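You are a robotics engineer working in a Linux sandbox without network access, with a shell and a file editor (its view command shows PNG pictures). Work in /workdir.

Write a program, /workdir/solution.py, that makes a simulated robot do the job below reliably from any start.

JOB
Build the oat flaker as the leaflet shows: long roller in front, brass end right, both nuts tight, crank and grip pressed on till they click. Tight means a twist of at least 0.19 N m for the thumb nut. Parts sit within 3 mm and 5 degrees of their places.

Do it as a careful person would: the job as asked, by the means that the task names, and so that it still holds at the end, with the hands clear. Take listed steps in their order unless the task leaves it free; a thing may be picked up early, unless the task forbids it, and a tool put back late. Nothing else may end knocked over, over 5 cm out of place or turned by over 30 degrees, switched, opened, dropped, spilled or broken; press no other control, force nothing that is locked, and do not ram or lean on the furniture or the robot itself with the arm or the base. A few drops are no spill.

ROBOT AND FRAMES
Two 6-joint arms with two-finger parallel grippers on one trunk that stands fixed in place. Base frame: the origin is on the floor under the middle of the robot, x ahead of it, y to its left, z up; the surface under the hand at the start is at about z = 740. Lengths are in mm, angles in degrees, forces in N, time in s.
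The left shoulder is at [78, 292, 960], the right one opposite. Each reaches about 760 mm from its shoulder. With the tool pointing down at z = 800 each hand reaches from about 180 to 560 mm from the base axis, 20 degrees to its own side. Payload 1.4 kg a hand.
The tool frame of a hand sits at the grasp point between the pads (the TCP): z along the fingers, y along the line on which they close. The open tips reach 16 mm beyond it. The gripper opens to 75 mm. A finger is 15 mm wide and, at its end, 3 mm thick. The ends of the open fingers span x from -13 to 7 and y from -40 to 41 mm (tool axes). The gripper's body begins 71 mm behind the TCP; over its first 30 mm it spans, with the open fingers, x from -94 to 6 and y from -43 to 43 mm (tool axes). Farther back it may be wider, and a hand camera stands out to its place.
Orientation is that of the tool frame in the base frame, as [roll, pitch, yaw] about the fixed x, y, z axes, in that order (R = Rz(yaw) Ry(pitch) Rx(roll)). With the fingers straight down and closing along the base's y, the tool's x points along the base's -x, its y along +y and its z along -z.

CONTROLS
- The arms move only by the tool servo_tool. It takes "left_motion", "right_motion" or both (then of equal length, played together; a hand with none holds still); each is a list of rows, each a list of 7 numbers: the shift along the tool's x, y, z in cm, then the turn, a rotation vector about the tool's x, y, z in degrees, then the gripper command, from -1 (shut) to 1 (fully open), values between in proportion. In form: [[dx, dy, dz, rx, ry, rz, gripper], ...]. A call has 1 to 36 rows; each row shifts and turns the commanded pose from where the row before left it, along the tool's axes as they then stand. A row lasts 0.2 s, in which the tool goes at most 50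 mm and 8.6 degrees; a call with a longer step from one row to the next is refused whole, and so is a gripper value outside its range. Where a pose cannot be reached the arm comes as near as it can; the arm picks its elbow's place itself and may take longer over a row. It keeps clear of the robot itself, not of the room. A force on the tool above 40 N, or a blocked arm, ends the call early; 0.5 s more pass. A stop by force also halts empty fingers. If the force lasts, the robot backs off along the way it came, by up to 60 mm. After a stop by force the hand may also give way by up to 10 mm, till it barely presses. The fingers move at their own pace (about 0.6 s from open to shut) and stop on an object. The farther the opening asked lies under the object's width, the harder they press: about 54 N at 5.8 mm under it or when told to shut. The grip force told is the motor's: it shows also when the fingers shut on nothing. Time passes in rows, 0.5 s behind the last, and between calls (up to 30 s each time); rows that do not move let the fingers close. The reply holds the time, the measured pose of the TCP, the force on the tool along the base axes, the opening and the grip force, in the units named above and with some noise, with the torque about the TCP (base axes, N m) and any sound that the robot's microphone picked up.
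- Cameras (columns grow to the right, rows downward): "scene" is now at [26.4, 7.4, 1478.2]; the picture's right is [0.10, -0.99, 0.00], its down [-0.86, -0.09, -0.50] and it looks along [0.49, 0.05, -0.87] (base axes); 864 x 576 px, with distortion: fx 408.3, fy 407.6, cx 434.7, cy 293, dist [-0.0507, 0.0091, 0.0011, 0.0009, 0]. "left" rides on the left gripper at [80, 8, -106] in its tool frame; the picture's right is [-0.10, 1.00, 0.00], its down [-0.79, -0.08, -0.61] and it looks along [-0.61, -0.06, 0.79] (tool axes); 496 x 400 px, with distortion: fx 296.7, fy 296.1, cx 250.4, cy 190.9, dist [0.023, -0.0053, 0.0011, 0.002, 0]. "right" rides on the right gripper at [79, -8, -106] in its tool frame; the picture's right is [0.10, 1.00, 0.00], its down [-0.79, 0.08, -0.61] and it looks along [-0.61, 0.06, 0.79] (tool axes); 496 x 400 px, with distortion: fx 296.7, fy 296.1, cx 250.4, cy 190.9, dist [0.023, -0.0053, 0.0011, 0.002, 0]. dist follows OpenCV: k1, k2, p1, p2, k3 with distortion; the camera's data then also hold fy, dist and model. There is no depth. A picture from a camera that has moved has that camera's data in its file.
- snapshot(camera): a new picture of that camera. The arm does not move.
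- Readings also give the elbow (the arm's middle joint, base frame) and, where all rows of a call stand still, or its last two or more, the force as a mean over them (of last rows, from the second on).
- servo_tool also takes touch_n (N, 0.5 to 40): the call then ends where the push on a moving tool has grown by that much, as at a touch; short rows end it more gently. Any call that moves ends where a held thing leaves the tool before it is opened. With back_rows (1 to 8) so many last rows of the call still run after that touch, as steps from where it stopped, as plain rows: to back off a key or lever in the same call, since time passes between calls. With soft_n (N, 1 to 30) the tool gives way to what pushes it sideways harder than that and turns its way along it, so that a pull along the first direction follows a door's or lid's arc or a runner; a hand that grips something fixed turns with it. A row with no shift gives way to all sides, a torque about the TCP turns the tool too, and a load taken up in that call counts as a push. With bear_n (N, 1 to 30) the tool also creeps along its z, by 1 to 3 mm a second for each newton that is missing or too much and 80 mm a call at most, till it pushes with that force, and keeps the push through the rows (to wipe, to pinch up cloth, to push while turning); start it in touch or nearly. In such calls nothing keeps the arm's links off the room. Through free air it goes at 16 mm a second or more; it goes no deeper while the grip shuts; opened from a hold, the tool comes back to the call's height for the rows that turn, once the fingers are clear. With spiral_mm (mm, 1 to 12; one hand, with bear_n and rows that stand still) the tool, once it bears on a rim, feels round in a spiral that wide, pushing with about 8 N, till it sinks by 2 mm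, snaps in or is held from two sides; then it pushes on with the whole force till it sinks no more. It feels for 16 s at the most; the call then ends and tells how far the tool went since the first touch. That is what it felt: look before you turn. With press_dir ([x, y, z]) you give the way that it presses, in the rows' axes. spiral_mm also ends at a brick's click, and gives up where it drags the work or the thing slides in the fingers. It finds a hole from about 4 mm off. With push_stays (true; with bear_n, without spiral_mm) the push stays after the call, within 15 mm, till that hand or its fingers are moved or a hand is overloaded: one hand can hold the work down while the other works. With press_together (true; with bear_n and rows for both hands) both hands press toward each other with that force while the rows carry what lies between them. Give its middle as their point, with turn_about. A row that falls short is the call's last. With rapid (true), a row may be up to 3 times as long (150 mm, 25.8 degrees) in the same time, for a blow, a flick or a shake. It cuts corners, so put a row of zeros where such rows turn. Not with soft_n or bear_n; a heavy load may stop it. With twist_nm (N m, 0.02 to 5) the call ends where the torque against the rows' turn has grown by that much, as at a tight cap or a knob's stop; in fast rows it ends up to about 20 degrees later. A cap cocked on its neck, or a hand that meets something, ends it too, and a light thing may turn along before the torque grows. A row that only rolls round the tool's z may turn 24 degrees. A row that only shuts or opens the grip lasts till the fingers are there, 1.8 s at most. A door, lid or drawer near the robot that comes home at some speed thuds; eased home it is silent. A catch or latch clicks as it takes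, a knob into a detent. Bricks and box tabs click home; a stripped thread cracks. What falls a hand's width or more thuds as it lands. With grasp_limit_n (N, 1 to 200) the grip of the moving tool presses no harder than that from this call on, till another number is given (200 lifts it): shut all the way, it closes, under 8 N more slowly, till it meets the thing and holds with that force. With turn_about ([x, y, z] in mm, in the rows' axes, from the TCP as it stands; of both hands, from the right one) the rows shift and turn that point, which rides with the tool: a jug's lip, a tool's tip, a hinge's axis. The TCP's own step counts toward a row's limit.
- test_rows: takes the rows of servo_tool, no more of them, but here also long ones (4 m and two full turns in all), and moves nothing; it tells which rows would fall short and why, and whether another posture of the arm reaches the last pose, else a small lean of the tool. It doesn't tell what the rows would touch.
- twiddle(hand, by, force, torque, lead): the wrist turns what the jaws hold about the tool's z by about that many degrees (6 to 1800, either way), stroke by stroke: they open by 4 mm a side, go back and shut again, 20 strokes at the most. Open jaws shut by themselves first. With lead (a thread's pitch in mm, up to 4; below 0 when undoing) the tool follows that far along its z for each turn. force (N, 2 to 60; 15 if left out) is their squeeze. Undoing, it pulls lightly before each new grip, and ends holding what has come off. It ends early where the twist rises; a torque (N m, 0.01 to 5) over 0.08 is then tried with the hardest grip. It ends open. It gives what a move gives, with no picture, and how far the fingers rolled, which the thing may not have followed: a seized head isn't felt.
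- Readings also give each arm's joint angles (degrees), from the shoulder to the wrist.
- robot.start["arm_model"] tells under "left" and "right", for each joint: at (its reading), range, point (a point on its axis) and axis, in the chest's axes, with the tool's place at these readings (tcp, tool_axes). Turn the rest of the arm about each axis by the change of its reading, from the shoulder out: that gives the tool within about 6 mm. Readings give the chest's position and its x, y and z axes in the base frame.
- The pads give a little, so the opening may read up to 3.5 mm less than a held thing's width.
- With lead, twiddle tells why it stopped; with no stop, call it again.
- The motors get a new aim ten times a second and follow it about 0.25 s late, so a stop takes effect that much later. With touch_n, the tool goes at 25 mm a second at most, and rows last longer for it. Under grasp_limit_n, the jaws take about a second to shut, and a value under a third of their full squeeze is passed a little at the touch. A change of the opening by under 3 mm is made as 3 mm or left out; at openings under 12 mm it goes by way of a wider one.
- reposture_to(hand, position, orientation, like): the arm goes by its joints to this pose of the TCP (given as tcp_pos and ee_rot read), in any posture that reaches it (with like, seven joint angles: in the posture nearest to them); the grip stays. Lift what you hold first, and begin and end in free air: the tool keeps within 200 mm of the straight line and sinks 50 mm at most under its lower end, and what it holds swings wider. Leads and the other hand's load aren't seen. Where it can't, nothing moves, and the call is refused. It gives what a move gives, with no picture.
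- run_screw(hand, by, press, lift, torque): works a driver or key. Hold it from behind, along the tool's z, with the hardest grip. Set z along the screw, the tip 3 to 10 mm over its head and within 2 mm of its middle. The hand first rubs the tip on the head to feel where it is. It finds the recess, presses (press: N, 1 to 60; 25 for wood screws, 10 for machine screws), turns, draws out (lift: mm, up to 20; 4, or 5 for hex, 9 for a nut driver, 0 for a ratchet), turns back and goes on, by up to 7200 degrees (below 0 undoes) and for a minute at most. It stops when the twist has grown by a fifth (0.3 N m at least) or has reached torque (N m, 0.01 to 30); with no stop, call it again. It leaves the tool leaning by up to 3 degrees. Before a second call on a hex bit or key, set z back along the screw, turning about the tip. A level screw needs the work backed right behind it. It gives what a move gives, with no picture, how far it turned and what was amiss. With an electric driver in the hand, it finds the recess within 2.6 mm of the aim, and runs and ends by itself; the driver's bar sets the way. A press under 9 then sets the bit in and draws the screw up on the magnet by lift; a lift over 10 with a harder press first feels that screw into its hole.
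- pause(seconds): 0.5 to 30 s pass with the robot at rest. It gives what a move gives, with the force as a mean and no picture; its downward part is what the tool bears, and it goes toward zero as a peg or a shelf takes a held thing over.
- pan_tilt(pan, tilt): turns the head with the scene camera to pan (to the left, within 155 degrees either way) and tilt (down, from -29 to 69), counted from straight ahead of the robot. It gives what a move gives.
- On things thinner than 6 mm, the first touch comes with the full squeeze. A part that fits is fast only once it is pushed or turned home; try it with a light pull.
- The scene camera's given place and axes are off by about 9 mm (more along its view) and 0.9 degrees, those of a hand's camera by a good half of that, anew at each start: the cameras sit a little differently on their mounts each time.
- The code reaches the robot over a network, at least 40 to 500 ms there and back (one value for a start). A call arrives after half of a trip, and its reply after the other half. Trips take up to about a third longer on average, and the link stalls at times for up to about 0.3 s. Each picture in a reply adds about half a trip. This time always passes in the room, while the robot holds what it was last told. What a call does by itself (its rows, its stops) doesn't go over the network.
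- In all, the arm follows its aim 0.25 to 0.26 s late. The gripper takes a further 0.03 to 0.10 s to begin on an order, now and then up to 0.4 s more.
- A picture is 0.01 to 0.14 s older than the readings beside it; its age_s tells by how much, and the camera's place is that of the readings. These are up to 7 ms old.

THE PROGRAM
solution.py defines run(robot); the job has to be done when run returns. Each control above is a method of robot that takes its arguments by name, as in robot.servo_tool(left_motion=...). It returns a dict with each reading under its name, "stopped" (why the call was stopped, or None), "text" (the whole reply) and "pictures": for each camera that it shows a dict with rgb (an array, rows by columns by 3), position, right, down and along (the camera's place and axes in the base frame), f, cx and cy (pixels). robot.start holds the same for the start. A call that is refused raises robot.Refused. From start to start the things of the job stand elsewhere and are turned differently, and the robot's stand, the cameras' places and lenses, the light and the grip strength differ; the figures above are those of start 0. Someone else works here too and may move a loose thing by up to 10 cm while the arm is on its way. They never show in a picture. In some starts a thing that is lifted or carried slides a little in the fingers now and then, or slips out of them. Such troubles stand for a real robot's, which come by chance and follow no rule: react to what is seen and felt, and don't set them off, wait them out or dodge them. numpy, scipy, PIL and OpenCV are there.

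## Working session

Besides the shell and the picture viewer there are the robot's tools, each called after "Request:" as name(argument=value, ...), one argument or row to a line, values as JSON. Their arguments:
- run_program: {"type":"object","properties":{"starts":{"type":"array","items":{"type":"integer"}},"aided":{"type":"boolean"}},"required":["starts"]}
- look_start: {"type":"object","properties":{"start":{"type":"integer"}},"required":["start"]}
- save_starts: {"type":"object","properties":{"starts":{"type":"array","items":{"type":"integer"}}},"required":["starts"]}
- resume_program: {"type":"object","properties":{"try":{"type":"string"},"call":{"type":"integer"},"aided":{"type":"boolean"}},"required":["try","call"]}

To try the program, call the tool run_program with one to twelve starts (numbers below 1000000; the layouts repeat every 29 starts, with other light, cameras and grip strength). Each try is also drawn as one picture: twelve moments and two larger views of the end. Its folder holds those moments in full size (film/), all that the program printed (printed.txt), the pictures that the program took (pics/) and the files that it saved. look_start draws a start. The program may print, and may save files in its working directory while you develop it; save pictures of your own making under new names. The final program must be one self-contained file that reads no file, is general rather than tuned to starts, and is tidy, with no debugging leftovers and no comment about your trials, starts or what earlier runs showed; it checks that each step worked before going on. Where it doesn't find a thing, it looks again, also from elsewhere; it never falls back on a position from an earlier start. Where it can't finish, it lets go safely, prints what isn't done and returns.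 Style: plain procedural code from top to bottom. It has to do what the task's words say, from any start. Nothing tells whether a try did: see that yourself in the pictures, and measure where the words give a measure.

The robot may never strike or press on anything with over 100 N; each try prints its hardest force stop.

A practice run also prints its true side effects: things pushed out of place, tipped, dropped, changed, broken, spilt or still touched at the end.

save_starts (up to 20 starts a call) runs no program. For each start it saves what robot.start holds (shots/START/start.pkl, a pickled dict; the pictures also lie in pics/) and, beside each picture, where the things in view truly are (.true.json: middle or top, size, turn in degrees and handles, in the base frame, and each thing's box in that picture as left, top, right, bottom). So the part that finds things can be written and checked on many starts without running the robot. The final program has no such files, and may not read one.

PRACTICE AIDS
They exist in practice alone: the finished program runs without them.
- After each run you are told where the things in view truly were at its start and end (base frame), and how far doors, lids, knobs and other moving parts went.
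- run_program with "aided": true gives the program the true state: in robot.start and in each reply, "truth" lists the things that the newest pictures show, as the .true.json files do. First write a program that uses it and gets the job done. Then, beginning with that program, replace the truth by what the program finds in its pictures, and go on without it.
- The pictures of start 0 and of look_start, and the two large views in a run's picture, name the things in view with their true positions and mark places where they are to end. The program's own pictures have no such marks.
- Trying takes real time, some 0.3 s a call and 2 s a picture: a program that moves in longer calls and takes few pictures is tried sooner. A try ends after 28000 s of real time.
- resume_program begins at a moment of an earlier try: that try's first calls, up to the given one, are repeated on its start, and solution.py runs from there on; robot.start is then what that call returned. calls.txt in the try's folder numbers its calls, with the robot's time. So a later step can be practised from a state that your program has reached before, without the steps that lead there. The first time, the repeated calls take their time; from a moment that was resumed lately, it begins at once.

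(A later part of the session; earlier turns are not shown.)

```bash
cd /workdir; cat src/a_geom.py src/c_arm.py src/c_parts.py src/d_belief.py
```

```text
"""Builds the oat flaker: base, cheeks, bearings, rollers, keepers, deck, nuts, crank, grip, hopper, lid, box.

Lengths are in mm and angles in degrees unless a name says otherwise. Poses are 4x4 matrices.
"""
import itertools

import cv2
import numpy as np
from scipy.spatial import ConvexHull

TABLE = 740.0
HANDS = ("left", "right")
SIDE = {"left": 1, "right": -1}
EYE = np.eye(4)


# ------------------------------------------------------------------ poses

def shift(x=0.0, y=0.0, z=0.0):
    T = np.eye(4)
    T[:3, 3] = x, y, z
    return T


def turn(axis, angle):
    c, s = np.cos(np.radians(angle)), np.sin(np.radians(angle))
    i, j = (axis + 1) % 3, (axis + 2) % 3
    T = np.eye(4)
    T[i, i], T[i, j], T[j, i], T[j, j] = c, -s, s, c
    return T


def inv(T):
    U = np.eye(4)
    U[:3, :3] = T[:3, :3].T
    U[:3, 3] = -T[:3, :3].T @ T[:3, 3]
    return U


def apply(T, P):
    return np.asarray(P, float) @ T[:3, :3].T + T[:3, 3]


def twist(d):
    """The pose for a shift d[:3] and a rotation vector d[3:] in radians."""
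    T = shift(*d[:3])
    T[:3, :3] = cv2.Rodrigues(np.array(d[3:], float))[0]
    return T


def untwist(T):
    R = T[:3, :3]
    w = np.array([R[2, 1] - R[1, 2], R[0, 2] - R[2, 0], R[1, 0] - R[0, 1]]) / 2
    if np.trace(R) < 2.999:
        w = cv2.Rodrigues(R)[0].ravel()
    return np.concatenate([T[:3, 3], w])


def adjoint(T):
    """Carries a small twist from the frame T to the frame that T is given in."""
    x, y, z = T[:3, 3]
    A = np.zeros((6, 6))
    A[:3, :3] = A[3:, 3:] = T[:3, :3]
    A[:3, 3:] = np.array([[0, -z, y], [z, 0, -x], [-y, x, 0]]) @ T[:3, :3]
    return A


def gap(A, B):
    """Distance and angle between two poses."""
    cosine = (np.trace(A[:3, :3].T @ B[:3, :3]) - 1) / 2
    return np.linalg.norm(A[:3, 3] - B[:3, 3]), np.degrees(np.arccos(np.clip(cosine, -1, 1)))


def blend(A, B, share):
    return A @ twist(share * untwist(inv(A) @ B))


def frame(origin, y, z):
    y, z = np.array(y, float) / np.linalg.norm(y), np.array(z, float) / np.linalg.norm(z)
    T = shift(*origin)
    T[:3, :3] = np.array([np.cross(y, z), y, z]).T
    return T


def heading(v):
    return np.degrees(np.arctan2(v[1], v[0]))


def wrap(angle):
    return (angle + 180) % 360 - 180


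def spread(mm, degrees):
    """Standard deviations of a twist from one or three lengths and one or three angles."""
    return np.concatenate([np.ones(3) * mm, np.radians(np.ones(3) * degrees)])


# ------------------------------------------------------------------ shapes

def solid(points, colour=None, smooth=False):
    points = np.array(points, float)
    hull = ConvexHull(points)
    planes, label = np.unique(np.round(hull.equations, 4) + 0.0, axis=0, return_inverse=True)
    normals = planes[label.ravel(), :3]
    edges = []
    for i, triangle in enumerate(hull.simplices):
        for k, j in enumerate(hull.neighbors[i]):
            bend = normals[i] @ normals[j]
            if i < j and bend < 0.9999:
                edges.append((*np.delete(triangle, k), normals[i], normals[j], smooth and bend > 0.8))
    return dict(points=points, planes=planes, edges=edges, faces=(points[hull.simplices], normals), colour=colour)


def box(x, y, z, colour=None):
    """A block; each extent is a pair of limits or a half width."""
    limits = [(-a, a) if np.isscalar(a) else a for a in (x, y, z)]
    return solid(list(itertools.product(*limits)), colour)


def ring(axis, centre, radius, at, n=20):
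    a = np.arange(n) * 2 * np.pi / n
    return np.insert(np.c_[centre[0] + radius * np.cos(a), centre[1] + radius * np.sin(a)], axis, at, axis=1)


def rod(axis, centre, radius, span, colour=None, n=20):
    return solid(np.vstack([ring(axis, centre, radius, at, n) for at in span]), colour, True)


def depth(planes, P):
    """Signed distance (a lower bound outside) from each solid to each point."""
    return (planes[:, :, :3] @ P.T + planes[:, :, 3:]).max(1)


def hull_of(solids, step=4.0):
    """Solids with points along their edges, for telling what touches what."""
    planes = np.zeros((len(solids), max(len(s["planes"]) for s in solids), 4))
    planes[:, :, 3] = -1e6
    wire = []
    for i, s in enumerate(solids):
        planes[i, :len(s["planes"])] = s["planes"]
        for a, b, *_ in s["edges"]:
            a, b = s["points"][a], s["points"][b]
            wire.append(np.linspace(a, b, 2 + int(np.linalg.norm(b - a) / step)))
    wire = np.vstack(wire)
    wire = wire[np.unique(np.round(wire / (step / 3)), axis=0, return_index=True)[1]]
    points = np.vstack([s["points"] for s in solids])
    low, high = points.min(0), points.max(0)
    return dict(solids=solids, planes=planes, wire=wire, points=points, low=low, high=high,
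                mid=(low + high) / 2, radius=np.linalg.norm(points - (low + high) / 2, axis=1).max())


def clearance(a, A, b, B, most):
    """Distance between shape a at pose A and shape b at pose B, as far as it is under `most`."""
    T = inv(A) @ B
    middle = T[:3, :3] @ b["mid"] + T[:3, 3]
    if np.linalg.norm(middle - np.clip(middle, a["low"], a["high"])) > b["radius"] + most:
        return most
    for shape, P in ((a, apply(T, b["wire"])), (b, apply(inv(T), a["wire"]))):
        P = P[((P > shape["low"] - most) & (P < shape["high"] + most)).all(1)]
        if len(P):
            most = min(most, depth(shape["planes"], P).min())
        if most < 0:
            break
    return most


# ------------------------------------------------------------------ the arms

DOWN = turn(1, 180)
UPPER_ARM, FOREARM, WRIST = 264.0, 252.2, 74.0
TOOL = shift(44.0, 0, 166.3)
JOINT_AXES = (2, 1, 1, 1, 0, 2)
LINKS = (None, shift(20), shift(z=UPPER_ARM), shift(z=FOREARM), shift(z=WRIST), EYE)
JOINT_LOW = np.array([-125, -70, 16, -69, -83, -113.0])
JOINT_HIGH = np.array([125, 113, 150, 97, 83, 113.0])
STIFFNESS = np.radians([80, 80, 80, 10, 10, 10]) * 1000
FRICTION = np.array([0.25, 0.45, -0.45, 0.3, 0.25, 0.2])
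MOUNT = {"right": np.array([[0.0976, -0.7872, -0.6089, 79.5], [0.9952, 0.0772, 0.0597, -7.8],
                            [0.0, -0.6118, 0.791, -105.8], [0, 0, 0, 1]])}
MOUNT["left"] = np.diag([1, -1, 1, 1.0]) @ MOUNT["right"] @ np.diag([-1, 1, 1, 1.0])


def shoulder(hand):
    return shift(60, 300 * SIDE[hand], 960)


def chain(hand, q):
    """The frames of the six joints and of the tool."""
    frames, T = [], shoulder(hand)
    for link, axis, angle in zip(LINKS, JOINT_AXES, q):
        T = (T if link is None else T @ link) @ turn(axis, angle)
        frames.append(T)
    return frames + [T @ TOOL]


def joints_for(hand, T):
    """Joint angles, elbow up, that bring the tool to T or stretch the arm toward it. T may be an array of poses."""
    x, y, z = (T[..., k, 3] - T[..., k, :3] @ TOOL[:3, 3] - shoulder(hand)[k, 3] for k in range(3))
    yaw = np.arctan2(y, x)
    c, s = np.cos(yaw), np.sin(yaw)
    across = [c * T[..., 1, k] - s * T[..., 0, k] for k in range(3)]
    pitch = np.arctan2(c * T[..., 0, 2] + s * T[..., 1, 2], T[..., 2, 2])
    out, up = np.hypot(x, y) - 20 - WRIST * np.sin(pitch), z - WRIST * np.cos(pitch)
    elbow = np.arccos(np.clip((out ** 2 + up ** 2 - UPPER_ARM ** 2 - FOREARM ** 2) / (2 * UPPER_ARM * FOREARM), -1, 1))
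    lift = np.arctan2(out, up) - np.arctan2(FOREARM * np.sin(elbow), UPPER_ARM + FOREARM * np.cos(elbow))
    swing, roll = -np.arcsin(np.clip(across[2], -1, 1)), np.arctan2(across[0], across[1])
    return wrap(np.degrees(np.stack([yaw, lift, elbow, pitch - lift - elbow, swing, roll], -1)))


FINGER_SECTIONS = ((16.0, -5.0, 6.3, 3.0), (0.0, -18.5, 7.2, 5.0), (-13.0, -30.0, 7.8, 7.0),
                   (-42.0, -62.0, 8.5, 19.0), (-56.0, -94.0, 9.0, 25.0), (-70.0, -94.0, 9.0, 26.0))


def finger_shape(side):
    cuts = [[(x, side * y, z) for x in (back, front) for y in (0, thick)] for z, back, front, thick in FINGER_SECTIONS]
    return hull_of([solid(a + b) for a, b in zip(cuts, cuts[1:])], 3.0)


FINGERS = {side: finger_shape(side) for side in (1, -1)}
PALM = hull_of([box((-95, 9), 46, (-101, -68)), rod(2, (-44, 0), 32, (-200, -101), n=12)], 6.0)
LENS = hull_of([box(17, 17, (-30, 4))], 6.0)
STALK = hull_of([solid([(x + a, y, z + b) for x, z in ((-15, -150), (85, -120)) for a, b in ((0, 0), (3, 12), (1, -6))
                        for y in (-14, 14)])], 6.0)
WRIST_MOTOR = hull_of([rod(0, (0, 0), 34, (-36, 98), n=12)], 8.0)
WRIST_LINK = hull_of([box((-38, 70), 40, (-36, 45))], 8.0)
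FOREARM_LINK = hull_of([box((-45, 35), 32, (0, FOREARM))], 12.0)
UPPER_LINK = hull_of([box(45, 45, (-40, UPPER_ARM + 40))], 30.0)


def finger_shapes(T, width):
    return [(FINGERS[side], T @ shift(y=side * width / 2), 0.0) for side in FINGERS]


def robot_shapes(hand, T, width):
    """The solid parts of a hand and its arm, each with its pose and the berth it is given."""
    frames = chain(hand, joints_for(hand, T))
    return finger_shapes(T, width) + [
        (PALM, T, 4.0), (LENS, T @ MOUNT[hand], 5.0), (STALK, T, 5.0), (WRIST_LINK, frames[3] @ turn(2, 180), 10.0),
        (WRIST_MOTOR, frames[3] @ shift(z=WRIST) @ turn(2, 180), 10.0), (FOREARM_LINK, frames[2], 10.0)]


# ------------------------------------------------------------------ the parts
# Each part has the axes of the finished flaker: x to the right, y to the back, z up.

BOTH = (-1, 1)
X, Y, Z = np.eye(3)
ROUGH, LOOSE = 2.0, 4.0


def span(side, a, b):
    return sorted((side * a, side * b))


def walls(levels, thick, colour):
    """A square funnel through levels of (height, half length, half width)."""
    found = []
    for pair in zip(levels, levels[1:]):
        for s in BOTH:
            for along in BOTH:
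                found.append(solid([((s, u)[::along][0] * (x - d), (s, u)[::along][1] * (y - d), z)
                                    for z, x, y in pair for d in (0, thick) for u in BOTH], colour))
    return found


def resting(shape, down):
    """The pose in which a shape lies on z = 0, over the origin, with about this side down."""
    planes = ConvexHull(shape["points"]).equations
    way = -(planes[:, :3] @ shape["centre"] + planes[:, 3]) / np.maximum(planes[:, :3] @ down, 1e-9)
    up = -down if shape["spin"] is not None else -planes[way.argmin(), :3]
    T = inv(frame(shape["centre"], np.cross(up, X if abs(up[0]) < 0.7 else Y), up))
    return shift(z=-apply(T, shape["points"])[:, 2].min()) @ T


def flat(width, axis, *centres, fault=0.0):
    """Places where a part can be pinched along an axis. From a fault of ROUGH on, that is only good for moving it;
    from LOOSE on, the part shifts in the fingers."""
    return [(np.array(centre, float), axis, width, fault) for centre in centres]


def around(width, axis, *centres, angles=range(0, 180, 15), fault=0.0):
    """Places where something round can be pinched from all sides."""
    return [pinch for a in angles for pinch in flat(width, apply(turn(axis, a), np.eye(3)[(axis + 2) % 3]), *centres, fault=fault)]


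def askew(width, axis, *centres, angle=22):
    """Pinches that meet a part at an angle, so that it turns as the fingers shut."""
    return [pinch for side in BOTH for pinch in flat(width, apply(turn(2, side * angle), axis), *centres, fault=LOOSE)]


def part(solids, holes=(), centre=None, downs=(-Z,), usual=1, spin=None, twin=None, pinches=(), step=2.5):
    """A part's shape with the sides it can lie on (`downs`, of which the first `usual` are likely),
    the axis it is round about (`spin`) and the axis of a half turn that changes nothing (`twin`)."""
    shape = model(solids, holes, step)
    shape.update(centre=shape["mid"] if centre is None else np.array(centre, float), usual=usual, spin=spin, pinches=pinches,
                 twins=[EYE] if twin is None else [EYE, turn(twin, 180)])
    spins = [EYE] if spin is None else [turn(spin, a) for a in range(0, 360, 15)]
    return dict(shape, rests=[resting(shape, down) for down in downs], alike=np.array([A @ B for A in shape["twins"] for B in spins]))


def roller(end, **more):
    solids = [rod(0, (0, 0), 18, (-30.8, 30.8), "steel"), *[rod(0, (0, 0), 3.9, span(s, 30.8, 72), "steel") for s in BOTH], *end]
    shape = part(solids, centre=(0, 0, 0), spin=0, pinches=flat(36, Y, (0, 0, 0), (-16, 0, 0), (16, 0, 0)), **more)
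    return dict(shape, rests=[shift(z=28), shift(z=18)])


PARTS = dict(
    base=part([box(88.2, 68.8, (0, 13.2), "green"), box(35.6, 68.3, (13.2, 18.7), "wood"),
               *[box(span(s, 54.4, 87.9), 68.3, (13.2, 18.7), "wood") for s in BOTH],
               *[box(span(s, 35.6, 54.4), span(t, 55.3, 68.3), (13.2, 18.7), "wood") for s in BOTH for t in BOTH],
               box(29.5, (51, 60.4), (18.7, 30.1), "wood"), *[rod(2, (45 * s, 0), 2.85, (13.2, 148), "steel") for s in BOTH]],
              centre=(0, 0, 15)),
    cheek=part([box(8.9, 55, (0, 75), "wood"), box(8.9, 10.2, (75, 105), "wood"),
                *[box(8.9, span(s, 27, 55), (75, 105), "wood") for s in BOTH]], [(2, (0, 0), 3.5, 105)],
               downs=(-Z, X, Y, Z), twin=2,
               pinches=flat(18, X, *[(0, y, z) for y in (0, 20, 40) for z in (15, 40, 62)], (0, 0, 90), (0, 41, 90))
               + flat(28, Y, (0, 41, 92), fault=ROUGH) + flat(20.4, Y, (0, 0, 92), fault=ROUGH)),
    bearing=part([box(12.6, 4.3, (0, 7.7), "bronze"), *[box(12.6, span(s, 4.3, 7.83), (0, 30), "bronze") for s in BOTH],
                  *[box(span(s, 9.5, 12.6), span(t, 7.83, 11.05), (0, 30), "bronze") for s in BOTH for t in BOTH]],
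                 downs=(-Z, X, Y, Z), twin=2, step=1.5,
                 pinches=flat(25.2, X, (0, 0, 15), (0, 0, 20)) + flat(22.1, Y, (0, 0, 15), fault=ROUGH) + flat(30, Z, (0, 0, 15), fault=ROUGH)
                 + askew(33, X, (0, 0, 15), angle=30) + askew(33, Y, (0, 0, 15), angle=30)),
    short=roller([], twin=2),
    long=roller([rod(0, (0, 0), 3.9, (72, 98), "brass")]),
    keeper=part([box(8.95, 55, (13.3, 25), "brown"), *[box(8.9, span(s, 14.85, 22.45), (0, 13.3), "brown") for s in BOTH]],
                [(2, (0, 0), 3.5, 25)], centre=(0, 0, 17), downs=(-Z, X, Z), twin=2,
                pinches=flat(18, X, *[(0, y, 19) for y in (0, 19, 38, 48)]) + flat(11.7, Z, (0, 0, 19), (0, 38, 19), fault=ROUGH)
                + around(21, 1, *[(0, y, 19) for y in (0, 35, 47)], angles=(30, 45, 60, 120, 135, 150), fault=LOOSE)),
    deck=part([*[box(span(s, 23.5, 60), 55, (0, 7.7), "green") for s in BOTH], *[box(23.5, span(s, 17.6, 55), (0, 7.7), "green") for s in BOTH]],
              [(2, (45 * s, 0), 3.7, 7.7) for s in BOTH], twin=2,
              pinches=flat(36.5, X, *[(41.75, y, 4.5) for y in (-9, 0, 9)]) + flat(37.4, Y, *[(x, 36.3, 4.5) for x in (-13, 0, 13)])
              + askew(45, X, (41.75, 0, 4.5)) + askew(46, Y, (0, 36.3, 4.5))),
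    nut=part([rod(2, (0, 0), 12.25, (0, 16), "brass")], downs=(-Z, X), spin=2, step=1.5,
             pinches=flat(24.5, Y, (0, 0, 9)) + flat(16, Z, (0, 0, 8), fault=ROUGH)),
    crank=part([rod(0, (0, 0), 11, (0, 15.4), "red"), box((0, 9.65), 7.25, (-71, -7), "red"), rod(0, (0, -62.7), 3.7, (9.65, 27.8), "steel")],
               [(0, (0, 0), 5.3, 0)], centre=(7, 0, -27), downs=(-Y, Y, -X, X), usual=2,
               pinches=flat(15.4, X, (7.7, 0, 0)) + flat(9.65, X, (4.8, 0, -24), (4.8, 0, -40)) + flat(22, Y, (7.7, 0, 0)) + flat(14.5, Y, (4.8, 0, -30))),
    grip=part([rod(0, (0, 0), 10.6, (0, 47), "brown")], downs=(-X, -Z), usual=2, spin=0, step=2.0, pinches=flat(21.2, Y, (24, 0, 0), (34, 0, 0))),
    hopper=part(walls([(0, 21.2, 16), (6.5, 21.2, 16)], 3, "cream") + walls([(6.5, 24.7, 18.5), (24.1, 24.7, 18.5), (70.1, 48, 43), (88, 48, 43)], 3, "cream"),
                centre=(0, 0, 53), downs=(-Z, X, Y, Z), twin=2,
                pinches=flat(3, X, *[(46.5, y, 80) for y in (-24, 0, 24)]) + flat(3, Y, *[(x, 41.5, 80) for x in (-28, 0, 28)])
                + flat(49.4, X, (0, 0, 14)) + flat(37, Y, (0, 0, 14))
                + askew(18, X, (46.5, -8, 82), (46.5, 8, 82)) + askew(18, Y, (-12, 41.5, 82), (12, 41.5, 82))),
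    lid=part([box(44.3, 39.3, (0, 7.5), "wood"), box(50, 45, (7.5, 13.2), "wood"), rod(2, (0, 0), 7.6, (13.2, 23.9), "brown"),
              rod(2, (0, 0), 10.9, (23.9, 34), "brown")], centre=(0, 0, 9), twin=2, pinches=around(21.8, 2, (0, 0, 28))),
    box=part([box(35, 50.1, (0, 3.4), "wood"), *walls([(3.4, 35, 50.1), (45, 35, 50.1)], 3.85, "wood"),
              rod(1, (0, 26), 5, (-59.3, -50.1), "brown"), rod(1, (0, 26), 7.7, (-67.8, -59.3), "brown")], centre=(0, -3, 18), downs=(-Z, X, -X),
             pinches=flat(3.85, X, *[(33.1 * s, y, 35) for s in BOTH for y in (-30, 0, 30)]) + flat(3.85, Y, (0, 48.2, 35), (0, -48.2, 40))
             + around(15.4, 1, (0, -63.5, 26))),
    rack=part([box(58.3, 50.2, (0, 5.8), "wood"), *[box(span(s, 45.4, 55.3), y, z, "wood") for s in BOTH for y, z in (
        (50.2, (5.8, 24)), (31.2, (24, 30.6)), ((39.6, 50.2), (24, 30.6)), ((-50.2, -39.6), (24, 30.6)))]], twin=2),
    leaflet=part([solid([(x, y + d, z) for x in (-218, 218) for y, z in ((0, 0), (154, 268)) for d in (0, 3)], "paper")], step=8.0))
PARTS["leaflet"].update(rests=[shift(y=-77)], yaws=(-130, -50))


# ------------------------------------------------------------------ what is known, and how well
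# One Kalman filter holds the errors of both arms, the place of the scene camera and the pose of every thing.
# An arm's errors: six joint offsets, the sag of three joints, twists at the tool and at the foot, and a
# twist that changes as the arm moves.

WANDER = spread(0.6, 0.15)
ARM_SPREAD = np.concatenate([np.radians([0.4, 0.4, 0.3, 1.9, 1.3, 1.9]), np.radians([0.4, 0.3, 0.4]), spread(1.0, 0.25),
                             spread((7.5, 1.5, 1.2), (0.25, 0.4, 0.3)), WANDER])
ARM_USUAL = np.zeros(27)
ARM_USUAL[[1, 3, 17, 19]] = np.radians(0.9), np.radians(-0.5), 1.3, np.radians(-1.0)

arms = {}
things = {}
belief = dict(cov=np.zeros((0, 0)), white={}, phantoms=[])


def new_block(sd):
    n = len(belief["cov"])
    belief["cov"] = np.pad(belief["cov"], (0, len(sd)))
    belief["cov"][n:, n:] = np.diag(sd ** 2)
    return slice(n, n + len(sd))


def add_thing(name, kind):
    things[name] = dict(kind=kind, parent=None, local=EYE, found=False, placed=False, fell=False, vouched=False, out=None,
                        block=new_block(spread(1, 1)))


def true_pose(hand, reading):
    """Where the tool really is for a reading, and how that depends on the arm's errors."""
    error = arms[hand]["error"]
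    q = joints_for(hand, reading)
    frames = chain(hand, q)
    out = np.array([np.cos(np.radians(q[0])), np.sin(np.radians(q[0])), 0]) / 1000
    weight = apply(reading, (-35, 0, -110))
    load = np.array([(weight - frames[j][:3, 3]) @ out for j in (1, 2, 3)]) * (1.6, 1.6, 1.0)
    load[0] += (frames[2][:3, 3] - frames[1][:3, 3]) @ out
    bent = chain(hand, q + np.degrees(error[:6] + np.r_[0, error[6:9] * load, 0, 0]))
    foot = shoulder(hand)
    tool = bent[-1] @ inv(frames[-1]) @ reading @ twist(error[9:15] + error[21:])
    back = inv(tool)
    joints = np.array([adjoint(back @ F)[:, 3 + axis] for F, axis in zip(bent, JOINT_AXES)]).T
    slope = np.hstack([joints, joints[:, 1:4] * load, np.eye(6), adjoint(back @ foot), np.eye(6)])
    return foot @ twist(error[15:21]) @ inv(foot) @ tool, slope


def reading_for(hand, goal):
    reading = goal
    for _ in range(4):
        reading = reading @ inv(true_pose(hand, reading)[0]) @ goal
    return reading


def estimate(name):
    """The pose of a thing or a hand, and how it depends on all that is estimated."""
    slope = np.zeros((6, len(belief["cov"])))
    if name is None:
        return EYE, slope
    if name in HANDS:
        T, slope[:, arms[name]["block"]] = true_pose(name, arms[name]["reading"])
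        return T, slope
    thing = things[name]
    T, slope = estimate(thing["parent"])
    slope = adjoint(inv(thing["local"])) @ slope
    slope[:, thing["block"]] += np.eye(6)
    return T @ thing["local"], slope


def where(name):
    if name is None:
        return EYE
    if name in HANDS:
        return arms[name]["tool"]
    return where(things[name]["parent"]) @ things[name]["local"]


def relative(name, to):
    """The pose of one thing in another's frame, and its slope."""
    (A, slope_a), (B, slope_b) = estimate(to), estimate(name)
    T = inv(A) @ B
    return T, slope_b - adjoint(inv(T)) @ slope_a


def loosen(name, sd, axes=EYE):
    """Adds doubt to a thing's pose; `axes` is the frame of `sd` within the thing."""
    block = things[name]["block"]
    belief["cov"][block, block] += adjoint(axes) @ np.diag(sd ** 2) @ adjoint(axes).T


def put(name, parent, local, sd, axes=EYE):
    """Forgets where a thing was and sets it anew."""
    thing = things[name]
    thing.update(parent=parent, local=local)
    belief["cov"][thing["block"], :] = belief["cov"][:, thing["block"]] = 0
    loosen(name, sd, axes)


def upright(T, point):
    """The frame at a point within T that has the room's axes."""
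    return inv(T) @ shift(*apply(T, point))


def attach(name, parent):
    """Lets a thing ride on another parent from now on."""
    local, slope = relative(name, parent)
    change = np.eye(len(belief["cov"]))
    change[things[name]["block"]] = slope
    belief["cov"] = change @ belief["cov"] @ change.T
    things[name].update(parent=parent, local=local)


def regauge(name, T):
    """Takes T, in which a thing looks the same, for its pose."""
    thing, cov = things[name], belief["cov"]
    change = inv(where(name)) @ T
    cov[thing["block"], :] = adjoint(inv(change)) @ cov[thing["block"], :]
    cov[:, thing["block"]] = cov[:, thing["block"]] @ adjoint(inv(change)).T
    thing["local"] = thing["local"] @ change


def root_of(name):
    parent = things[name]["parent"]
    return root_of(parent) if parent in things else name


def learn(slope, miss, noise):
    """The filter's update for a measurement that misses what was expected by `miss`."""
    cov = belief["cov"]
    gain = np.linalg.solve(slope @ cov @ slope.T + noise, slope @ cov).T
    step = gain @ miss
    cov = cov - gain @ slope @ cov
    belief["cov"] = (cov + cov.T) / 2
    for hand, arm in arms.items():
        arm["error"] = arm["error"] + step[arm["block"]]
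        arm["tool"] = true_pose(hand, arm["reading"])[0]
    for thing in things.values():
        thing["local"] = thing["local"] @ twist(step[thing["block"]])


def expect(name, local, sd, axes=EYE):
    """Learns that a thing has about this pose on its parent; `axes` is the frame of `sd` within the thing."""
    T, slope = relative(name, things[name]["parent"])
    back = adjoint(inv(axes))
    learn(back @ slope, back @ untwist(inv(T) @ local), np.diag(sd ** 2))


def note_reading(hand, reading):
    arm = arms[hand]
    kept = np.exp(-np.abs(joints_for(hand, reading) - joints_for(hand, arm["reading"])).max() / 40)
    wander = slice(arm["block"].stop - 6, arm["block"].stop)
    arm["error"][-6:] *= kept
    belief["cov"][wander, :] *= kept
    belief["cov"][:, wander] *= kept
    belief["cov"][wander, wander] += (1 - kept ** 2) * np.diag(WANDER ** 2)
    arm["reading"] = reading
    arm["tool"] = true_pose(hand, reading)[0]
```

```bash
cd /workdir; cat src/g_move.py src/h_plan.py
```

```text
# ------------------------------------------------------------------ moving

class Mishap(Exception):
    """A step did not go as meant and has to be tried again."""


PLATFORM = hull_of([box((-100, 160), 420, (700, 862))], 15.0)
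PARKED = {hand: shift(220, 520 * SIDE[hand], 1010) @ turn(2, 40 * SIDE[hand]) @ DOWN for hand in HANDS}
OTHER = dict(left="right", right="left")
LOW_POINTS = {hand: np.vstack([PALM["points"][:8] + (0, 0, 4), apply(MOUNT[hand], LENS["points"]) + (5, 0, 0)]) for hand in HANDS}
dice = np.random.default_rng(0)


def reading_in(reply, hand):
    roll, pitch, yaw = reply[hand + "_ee_rot"]
    return shift(*reply[hand + "_tcp_pos"]) @ turn(2, yaw) @ turn(1, pitch) @ turn(0, roll)


def note_reply(reply):
    for hand, arm in arms.items():
        note_reading(hand, reading_in(reply, hand))
        arm.update(width=reply[hand + "_grip_width"], force=np.array(reply[hand + "_ft_force"]), torque=np.array(reply[hand + "_torque"]))
    belief["clicked"] |= "click" in reply["text"]


def slack(hand, T):
    """How many degrees the tightest joint has to spare with the tool truly at T; below zero T is out of reach."""
    error, foot = arms[hand]["error"], shoulder(hand)
    q = joints_for(hand, foot @ inv(twist(error[15:21])) @ inv(foot) @ T) - np.degrees(error[:6])
    return np.minimum(q - JOINT_LOW, JOINT_HIGH - q).min(-1)


def bounded(items):
    """Shapes with their poses, berths and bounding boxes."""
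    points = [apply(T, shape["points"]) for shape, T, _ in items]
    return dict(items=items, low=np.array([P.min(0) for P in points]), high=np.array([P.max(0) for P in points]))


def load_of(hand, T):
    name = arms[hand]["holds"]
    return [(PARTS[things[name]["kind"]], T @ things[name]["local"], 0.0)] if name else []


def surroundings(hand, skip=(), idle=None):
    """All that a hand must keep clear of; `idle` is where the other hand will be."""
    other = OTHER[hand]
    T = where(other) if idle is None else idle
    items = [(PARTS[thing["kind"]], where(name), 12.0 if thing["kind"] == "leaflet" else 0.0) for name, thing in things.items()
             if thing["kind"] and thing["found"] and name not in skip and thing["parent"] != hand]
    return bounded(items + [(PLATFORM, EYE, 0.0)] + [(shape, U, berth + 12) for shape, U, berth in robot_shapes(other, T, 75)])


def room(shapes, world, most, floor=TABLE):
    """The least distance from the shapes to the world and the table, as far as it is under `most`."""
    for shape, T, berth in shapes:
        P = apply(T, shape["points"])
        low, high = P.min(0), P.max(0)
        most = min(most, low[2] - floor - berth)
        for k in np.flatnonzero(((world["low"] < high + most + berth + 22) & (world["high"] > low - most - berth - 22)).all(1)):
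            other, U, more = world["items"][k]
            if (world["low"][k] < high + most + berth + more).all() and (world["high"][k] > low - most - berth - more).all():
                most = min(most, clearance(other, U, shape, T, most + berth + more + 0.01) - berth - more)
        if most < -1:
            break
    return most


def play(robot, paths, **options):
    """Sends each hand through its list of aims, one a row, with the opening that is set for it."""
    count = max(len(path) for path in paths.values())
    for first in range(0, count, 36):
        rows = {}
        for hand, path in paths.items():
            arm, rows[hand + "_motion"] = arms[hand], []
            for k in range(first, min(first + 36, count)):
                aim = path[min(k, len(path) - 1)]
                step = untwist(inv(arm["aim"]) @ aim)
                rows[hand + "_motion"].append([*map(float, step[:3] / 10), *map(float, np.degrees(step[3:])), float(arm["opening"] / 37.5 - 1)])
                arm["aim"] = arm["aim"] @ twist(step)
        reply = robot.servo_tool(**rows, **options)
        note_reply(reply)
        lost = [hand for hand, arm in arms.items() if arm["holds"] and (
            arm["width"] < 0.3 * arm["span"] - 0.5 or "(%s hand): the held thing left" % hand in (reply["stopped"] or ""))]
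        if lost or reply["stopped"] or "out of reach" in reply["text"]:
            for hand in paths:
                arms[hand]["aim"] = arms[hand]["reading"]
            for hand in lost:
                lose(arms[hand]["holds"])
                arms[hand].update(holds=None, span=0.0)
            raise Mishap(reply["stopped"] or ("a part slipped out" if lost else "a pose was out of reach"))
    return reply


def lose(name):
    """Notes that a part is no longer where it was believed to be, and may lie on any side."""
    lay(name, where(name))
    things[name].update(found=False, fell=True)


def line(A, B, step, degrees=7.0):
    """Poses along the straight way from A to B, with shorter steps toward the end."""
    distance, angle = gap(A, B)
    n = int(max(distance / step, angle / degrees) * 1.3) + 1
    return [blend(A, B, 1 - (1 - (k + 1) / n) ** 1.3) for k in range(n)]


def joint_aim(hand, goal):
    """The joint angles to aim at, so that the tool truly comes to the goal."""
    return joints_for(hand, reading_for(hand, goal)) + arms[hand]["trail"]


def note_trail(hand, share=1.0):
    """Notes by how much the joints of a hand in free air trail their aims."""
    arm = arms[hand]
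    arm["trail"] = arm["trail"] + share * (joints_for(hand, arm["aim"]) - joints_for(hand, arm["reading"]) - arm["trail"])


def play_joints(robot, rows, **options):
    """Sends each hand through its rows of joint angles."""
    paths = {hand: [arms[hand]["aim"]] for hand in rows}
    for row in zip(*rows.values()):
        goals = {hand: chain(hand, q)[-1] for hand, q in zip(rows, row)}
        count = 1 + int(max(max(np.divide(gap(paths[hand][-1], T), (45, 8.3))) for hand, T in goals.items()))
        for hand, T in goals.items():
            paths[hand] += [blend(paths[hand][-1], T, (k + 1) / count) for k in range(count)]
    return play(robot, {hand: path[1:] for hand, path in paths.items()}, **options)


def glide(robot, hand, goal, step=12.0, shake=False):
    """Moves the tool straight to a goal. A fading shake at the end frees the joints of their friction."""
    rows = [joint_aim(hand, T) for T in line(where(hand), goal, step)]
    if shake:
        rows = rows[:-1] + [rows[-1] + size * FRICTION for size in np.repeat([1.6, -1.35, 1.1, -0.8, 0.5], 2)] + rows[-1:]
    play_joints(robot, {hand: rows})


def settle(robot, hand, goal, mm=1.2, degrees=0.8, tries=2):
    """Brings the tool closely to a goal in free air."""
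    for _ in range(tries):
        free = arms[hand]["force"]
        glide(robot, hand, goal, 9, True)
        distance, angle = gap(where(hand), goal)
        if distance > 7 and np.linalg.norm(arms[hand]["force"] - free) > 9:
            relax(robot, hand)
            raise Mishap("the %s hand met something" % hand)
        note_trail(hand, 1.0 if distance > 2 else 0.6)
        if distance < mm and angle < degrees:
            return


def lead_for(hand, T, point, force, torque=0.0):
    """By how much the aims of the soft joints have to lead for the tool at T to bear on a point with a force (N) and torque (N mm)."""
    frames = chain(hand, joints_for(hand, T))
    return np.array([F[:3, axis] @ (np.cross(point - F[:3, 3], force) + torque) for F, axis in zip(frames, JOINT_AXES)]) / STIFFNESS


def bearing_on(hand, T, point, force, torque=0.0):
    """The joint angles to aim at, so that the tool stays at T while it bears on a point."""
    return joint_aim(hand, T) + lead_for(hand, T, point, force, torque)


def relax(robot, *hands):
    """Lets hands stop pushing."""
    play_joints(robot, {hand: np.linspace(joints_for(hand, arms[hand]["aim"]), joint_aim(hand, where(hand)), 4)[1:] for hand in hands})


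def set_opening(robot, hand, opening, squeeze=200):
    arms[hand]["opening"] = min(opening, 75.0)
    play(robot, {hand: [arms[hand]["aim"]] * 3}, grasp_limit_n=squeeze)


def route(hand, goal, width, berth):
    """Joint angles to pass through on a way to the goal that keeps a berth from all things, or None."""
    world, start = surroundings(hand), where(hand)

    def shapes(T):
        return load_of(hand, T) + robot_shapes(hand, T, width)

    ends = [(T, room(shapes(T), world, berth + 2)) for T in (start, goal)]

    def free(a, b):
        n = int(np.abs(b - a) @ (0.4, 0.4, 0.3, 0.2, 0.2, 0.15) / 1.2) + 1
        for k in sorted(range(1, n + 1), key=lambda k: -(k & -k)):
            T = chain(hand, a + (b - a) * k / n)[-1]
            need = min(berth, *[least - 1.5 + berth / 120 * np.dot(gap(T, end), (1, 1.5)) for end, least in ends])
            if room(shapes(T), world, need) < need:
                return False
        return True

    def raised(q, by, nod):
        return np.clip(q + (0, -by, 0, by * nod, 0, 0), JOINT_LOW, JOINT_HIGH)

    a, b = joints_for(hand, start), joints_for(hand, goal)
    if free(a, b):
        return [a, b]
    trees = [[[a]], [[b]]]
    lifts = [(by, nod) for by in (10, 20, 32) for nod in (1, 0)]
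    for n in range(300):
        own, far = trees[n % 2], trees[1 - n % 2]
        if n < 2 * len(lifts):
            path = own[0]
            q = raised(path[-1], *lifts[n // 2])
        else:
            path = own[dice.integers(len(own))]
            q = raised(path[-1] + dice.normal(size=6) * (12, 8, 14, 16, 16, 25) * dice.uniform(0.2, 1.5), dice.uniform(0, 15), dice.uniform())
        if free(path[-1], q):
            own.append(path + [q])
            for other in sorted(far, key=lambda other: np.abs(other[-1] - q).sum() - 30 * (len(other) > 1))[:2]:
                if free(q, other[-1]):
                    whole = own[-1] + other[::-1]
                    return whole[::-1] if n % 2 else whole
    return None


def travel(robot, hand, goal, opening=None):
    """Moves a hand round all that is in its way, and sets its opening meanwhile."""
    arm = arms[hand]
    width = arm["span"] if arm["holds"] else max(arm["width"], opening or 0)
    corners = route(hand, goal, width, 18.0) or route(hand, goal, width, 10.0) or route(hand, goal, width, 5.0)
    if not corners:
        raise Mishap("no free way for the %s hand" % hand)
    if opening is not None:
        arm["opening"] = min(opening, 75.0)
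    if gap(arm["aim"], arm["reading"])[0] > 5:
        arm["aim"] = arm["reading"]
    corners = [joints_for(hand, arm["aim"])] + [joints_for(hand, reading_for(hand, chain(hand, q)[-1])) for q in corners[1:]]
    path, fastest = [arm["aim"]], 30.0 if arm["holds"] else 45.0
    for a, b in zip(corners, corners[1:]):
        poses = [chain(hand, q)[-1] for q in np.linspace(a, b, 2 + int(np.abs(b - a).max() / 0.6))]
        for T, after in zip(poses[1:], poses[2:]):
            distance, angle = gap(path[-1], after)
            if distance > min(fastest, 10 + 0.6 * min(gap(T, end)[0] for end in (poses[0], poses[-1]))) or angle > 8:
                path.append(T)
        path.append(poses[-1])
    arm["exit"] = None
    play(robot, {hand: path[1:] + path[-1:]})
    arm["exit"] = goal
    note_trail(hand)


def park(robot, hand, opening=None):
    if gap(where(hand), PARKED[hand])[0] > 30:
        travel(robot, hand, PARKED[hand], opening)


# ------------------------------------------------------------------ choosing how to hold a part

PAD_POINTS = (((-5, 0), 0.0), ((-1.5, 7), 0.2), ((0.5, 13), 0.7), ((4.3, 13.4), 1.1), ((-3.3, 13.4), 1.1))
STANDOFF = 45.0


def grasps_of(shape):
    """All ways to pinch a part: the tool's pose in the part's frame, the width, and how poor a hold it is."""
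    if "grasps" not in shape:
        rows = []
        for centre, axis, width, fault in shape["pinches"]:
            across = np.cross(axis, X if abs(axis[0]) < 0.7 else Y)
            across = -Z if abs(axis[2]) < 0.01 else across
            lever = shape["centre"] - centre
            poor = fault + 0.008 * np.linalg.norm(lever) + 0.012 * abs(np.cross(lever, Z) @ axis)
            for side in BOTH:
                for angle in range(0, 360, 15):
                    for (x, z), shallow in PAD_POINTS:
                        rows.append((frame(centre, side * axis, across) @ turn(1, angle) @ shift(-x, 0, -z), width, poor + shallow, fault))
        shape["grasps"] = dict(zip(("pose", "width", "cost", "fault"), map(np.array, zip(*rows))), fits={})
    return shape["grasps"]


def openings_for(width):
    return [min(75.0, max(width + more, 13.0)) for more in (16, 10, 6)]


def self_fit(shape, g):
    """The openings with which the hand is clear of the part itself in this grasp."""
    grasps = grasps_of(shape)
    if g not in grasps["fits"]:
        world, T = bounded([(shape, EYE, 0.0)]), grasps["pose"][g]
        body = [(PALM, T, 3.0), (LENS, T @ MOUNT["left"], 12.0)]
        good = room(body, world, 1.0, -1e6) >= 1 and room(finger_shapes(T, grasps["width"][g] + 3), world, 0.5, -1e6) >= 0.5
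        grasps["fits"][g] = [width for width in openings_for(grasps["width"][g])
                             if good and room(finger_shapes(T, width), world, 1.2, -1e6) >= 1.2]
    return grasps["fits"][g]


def pose_cost(hand, T, width, ways=()):
    """How awkward tool poses are for a hand, with these shifts of them; infinite if out of reach or in the table."""
    spare = slack(hand, T)
    for way in ways:
        spare = np.minimum(spare, slack(hand, shift(*way) @ T) + 1)
    tips = T[..., 2, 3] + 16 * T[..., 2, 2] + np.minimum(-5 * T[..., 2, 0], 6.3 * T[..., 2, 0]) - np.abs(T[..., 2, 1]) * (width / 2 + 6)
    body = T[..., 2, 3] + (T[..., 2, :3] @ LOW_POINTS[hand].T).min(-1)
    gaze = T[..., 2, :3] @ MOUNT[hand][:3, 2]
    cost = 3.0 / (1 + np.maximum(spare, 0) / 4) + 0.5 * (1 + T[..., 2, 2]) + 0.05 * np.maximum(TABLE + 25 - body, 0) + 2 * np.maximum(gaze + 0.3, 0)
    return np.where((spare > 0.5) & (tips > TABLE + 0.8) & (body > TABLE + 3) & (T[..., 2, 2] < 0.1), cost, np.inf)


def access(hand, T, openings, world):
    """An opening and a straight way out from the tool pose T, past all things, or None."""
    up = Z - T[2, 1] * T[:3, 1]
    for opening in openings:
        if room(robot_shapes(hand, T, opening), world, 0.7) < 0.7:
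            continue
        for way in (-T[:3, 2], up - T[:3, 2], up):
            way = way * STANDOFF / (np.linalg.norm(way) + 1e-9)
            if slack(hand, shift(*way) @ T) > 0 and all(
                    room(robot_shapes(hand, shift(*way * share) @ T, opening), world, need) >= need
                    for share, need in ((1.0, 5.0), (0.2, 0.7), (0.45, 0.7), (0.7, 1.5))):
                return opening, way
    return None


def stance(name, pose, out=25 * Z, fine=False, axial=False, likes=None):
    """The costs of all grasps on a part at a pose that it leaves or reaches along `out`, by hand, like pose and grasp."""
    shape = PARTS[things[name]["kind"]]
    grasps, likes = grasps_of(shape), shape["alike"] if likes is None else likes
    T = (pose @ likes)[:, None] @ grasps["pose"]
    cost = np.array([pose_cost(hand, T, grasps["width"], (out,)) for hand in HANDS])
    if fine:
        cost[:, :, grasps["fault"] >= ROUGH] = np.inf
    if axial:
        cost[:, :, (grasps["pose"][:, 2, 2] > -0.999) | (np.abs(grasps["pose"][:, :2, 3]).max(1) > 2)] = np.inf
    worlds = [surroundings(hand, (name,), PARKED[OTHER[hand]]) for hand in HANDS]
    return dict(shape=shape, pose=pose, likes=likes, out=out, tools=T, cost=cost, worlds=worlds, known={})


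def checked_hold(at, h, g):
    """The cheapest way for a hand to take a grasp without touching anything else, or None."""
    if (h, g) not in at["known"]:
        at["known"][h, g] = None
        shape, hand, openings = at["shape"], HANDS[h], self_fit(at["shape"], g)
        for v in np.argsort(at["cost"][h, :, g])[:8] if openings else ():
            if not np.isfinite(at["cost"][h, v, g]):
                break
            T, width, pose = at["tools"][v, g], grasps_of(shape)["width"][g], at["pose"] @ at["likes"][v]
            found = access(hand, T, openings, bounded(at["worlds"][h]["items"] + [(shape, pose, 0.0)]))
            shares = np.linspace(0, 1, 2 + int(np.linalg.norm(at["out"]) / 25))[1:]
            if found and all(room(robot_shapes(hand, shift(*at["out"] * share) @ T, width), at["worlds"][h], 0.7) >= 0.7 for share in shares):
                cramped = 4 - room(finger_shapes(T, width), at["worlds"][h], 4.0, TABLE - 2)
                cost = at["cost"][h, v, g] + 0.06 * (width + 16 - found[0]) + 0.4 * cramped
                at["known"][h, g] = dict(hand=hand, g=g, like=at["likes"][v], opening=found[0], way=found[1], cost=cost, pose=pose)
                break
    return at["known"][h, g]


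def ranked(cost, most):
    order = np.argsort(cost, axis=None)[:most]
    return [np.unravel_index(k, cost.shape) for k in order[np.isfinite(cost.ravel()[order])]]


def common_grasp(start, end):
    """The best grasp that is good both where a part is and where it goes."""
    own = grasps_of(start["shape"])["cost"]
    cost = start["cost"].min(1) + end["cost"].min(1) + own
    best, least = None, np.inf
    for h, g in ranked(cost, 900):
        if cost[h, g] >= least - 0.1:
            break
        holds = checked_hold(end, h, g) and (checked_hold(start, h, g), checked_hold(end, h, g))
        if holds and holds[0] and holds[0]["cost"] + holds[1]["cost"] + own[g] < least:
            best, least = holds, holds[0]["cost"] + holds[1]["cost"] + own[g]
    return best


def varied_holds(at, most=60):
    """Good holds on a part, for each direction from which a hand can come a deep one and a shallow one."""
    grasps, found = grasps_of(at["shape"]), {}
    for h, g in ranked(at["cost"].min(1) + grasps["cost"], 1200):
        key = (h, g % len(PAD_POINTS) < 2, *np.round(grasps["pose"][g, :3, 1:3].ravel(), 2))
        if key not in found and len(found) < most and checked_hold(at, h, g):
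            found[key] = checked_hold(at, h, g)
    return list(found.values())


def hold_costs(shape, poses, holds):
    """For each pose of a part, the cost of the best of these holds there."""
    grasps, best = grasps_of(shape), np.full(len(poses), np.inf)
    for hold in holds:
        T = poses[:, None] @ (shape["alike"] @ grasps["pose"][hold["g"]])
        cost = pose_cost(hold["hand"], T, grasps["width"][hold["g"]], (25 * Z,)).min(1)
        best = np.minimum(best, cost + hold["cost"] + grasps["cost"][hold["g"]])
    return best


def only(at, holds):
    """A stance limited to the grasps of these holds."""
    cost = np.full_like(at["cost"], np.inf)
    for hold in holds:
        h = HANDS.index(hold["hand"])
        cost[h, :, hold["g"]] = at["cost"][h, :, hold["g"]] + hold["cost"]
    return cost


def spare_poses(name):
    """Poses in which a part could be put down, clear of all else and of the room that is kept for the work, and how crowded each is."""
    shape = PARTS[things[name]["kind"]]
    spots = np.array([(x, y, TABLE) for x in range(260, 640, 12) for y in range(-560, 620, 12)], float)
    apart = 25 - (spots[:, :2] @ belief["bench"][:, :2].T + belief["bench"][:, 2]).max(1) * 2
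    for other, T in known_shapes(name) + belief["reserved"]:
        P = apply(inv(T), spots + (0, 0, 10))
        apart = np.minimum(apart, np.linalg.norm(P - np.clip(P, other["low"], other["high"]), axis=1) - 0.12 * other["high"][2])
    apart -= min(shape["radius"], np.linalg.norm(shape["points"] - shape["centre"], axis=1).max())
    far = np.hypot(spots[:, 0] - 60, np.abs(spots[:, 1]) - 300)
    crowding, kept = 0.03 * np.maximum(40 - apart, 0) + 0.004 * np.maximum(far - 400, 0), []
    for k in np.argsort(crowding):
        if len(kept) < 70 and apart[k] > -0.25 * shape["radius"] and all(np.linalg.norm(spots[k] - spots[j]) > 28 + apart[k] / 2 for j in kept):
            kept.append(k)
    rests = shape["rests"][1:] if things[name]["kind"] in ("long", "short") else shape["rests"]
    rows = [(shift(*spots[k]) @ turn(2, yaw) @ rest, crowding[k] + 0.7 * (r >= shape["usual"]))
            for r, rest in enumerate(rests) for k in kept for yaw in range(0, 360 // len(shape["twins"]), 30)]
    if not rows:
        raise Mishap("there is no room to put the %s down" % name)
    return tuple(map(np.array, zip(*rows)))


def is_free(name, pose):
    return all(clearance(PARTS[things[name]["kind"]], pose, other, T, 14.0) >= 14 for other, T in known_shapes(name) + belief["reserved"])


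def stopover(name, start, finals):
    """A grasp and a spare pose from which the part is nearer to being held in one of the final holds."""
    shape = start["shape"]
    firsts = varied_holds(start)
    poses, crowding = spare_poses(name)
    putting = hold_costs(shape, poses, firsts) + crowding + 0.002 * np.linalg.norm(poses[:, :3, 3] - start["pose"][:3, 3], axis=1)
    for _ in range(3):
        taking = hold_costs(shape, poses, finals) if finals else np.zeros(len(poses))
        for k, in ranked(putting + taking, 40):
            if is_free(name, poses[k]):
                there = stance(name, poses[k])
                holds = common_grasp(start, dict(there, cost=only(there, firsts)))
                if holds and (not finals or varied_holds(dict(there, cost=only(there, finals)), 1)):
                    return holds
        sides = {}
        for k, in ranked(taking + crowding, len(poses)):
            sides.setdefault(tuple(np.round(poses[k, 2, :3], 1)), []).append(k)
        finals = [hold for ks in sides.values() for k in ks[:60:20] for hold in varied_holds(stance(name, poses[k]), 25)]
    return None
```

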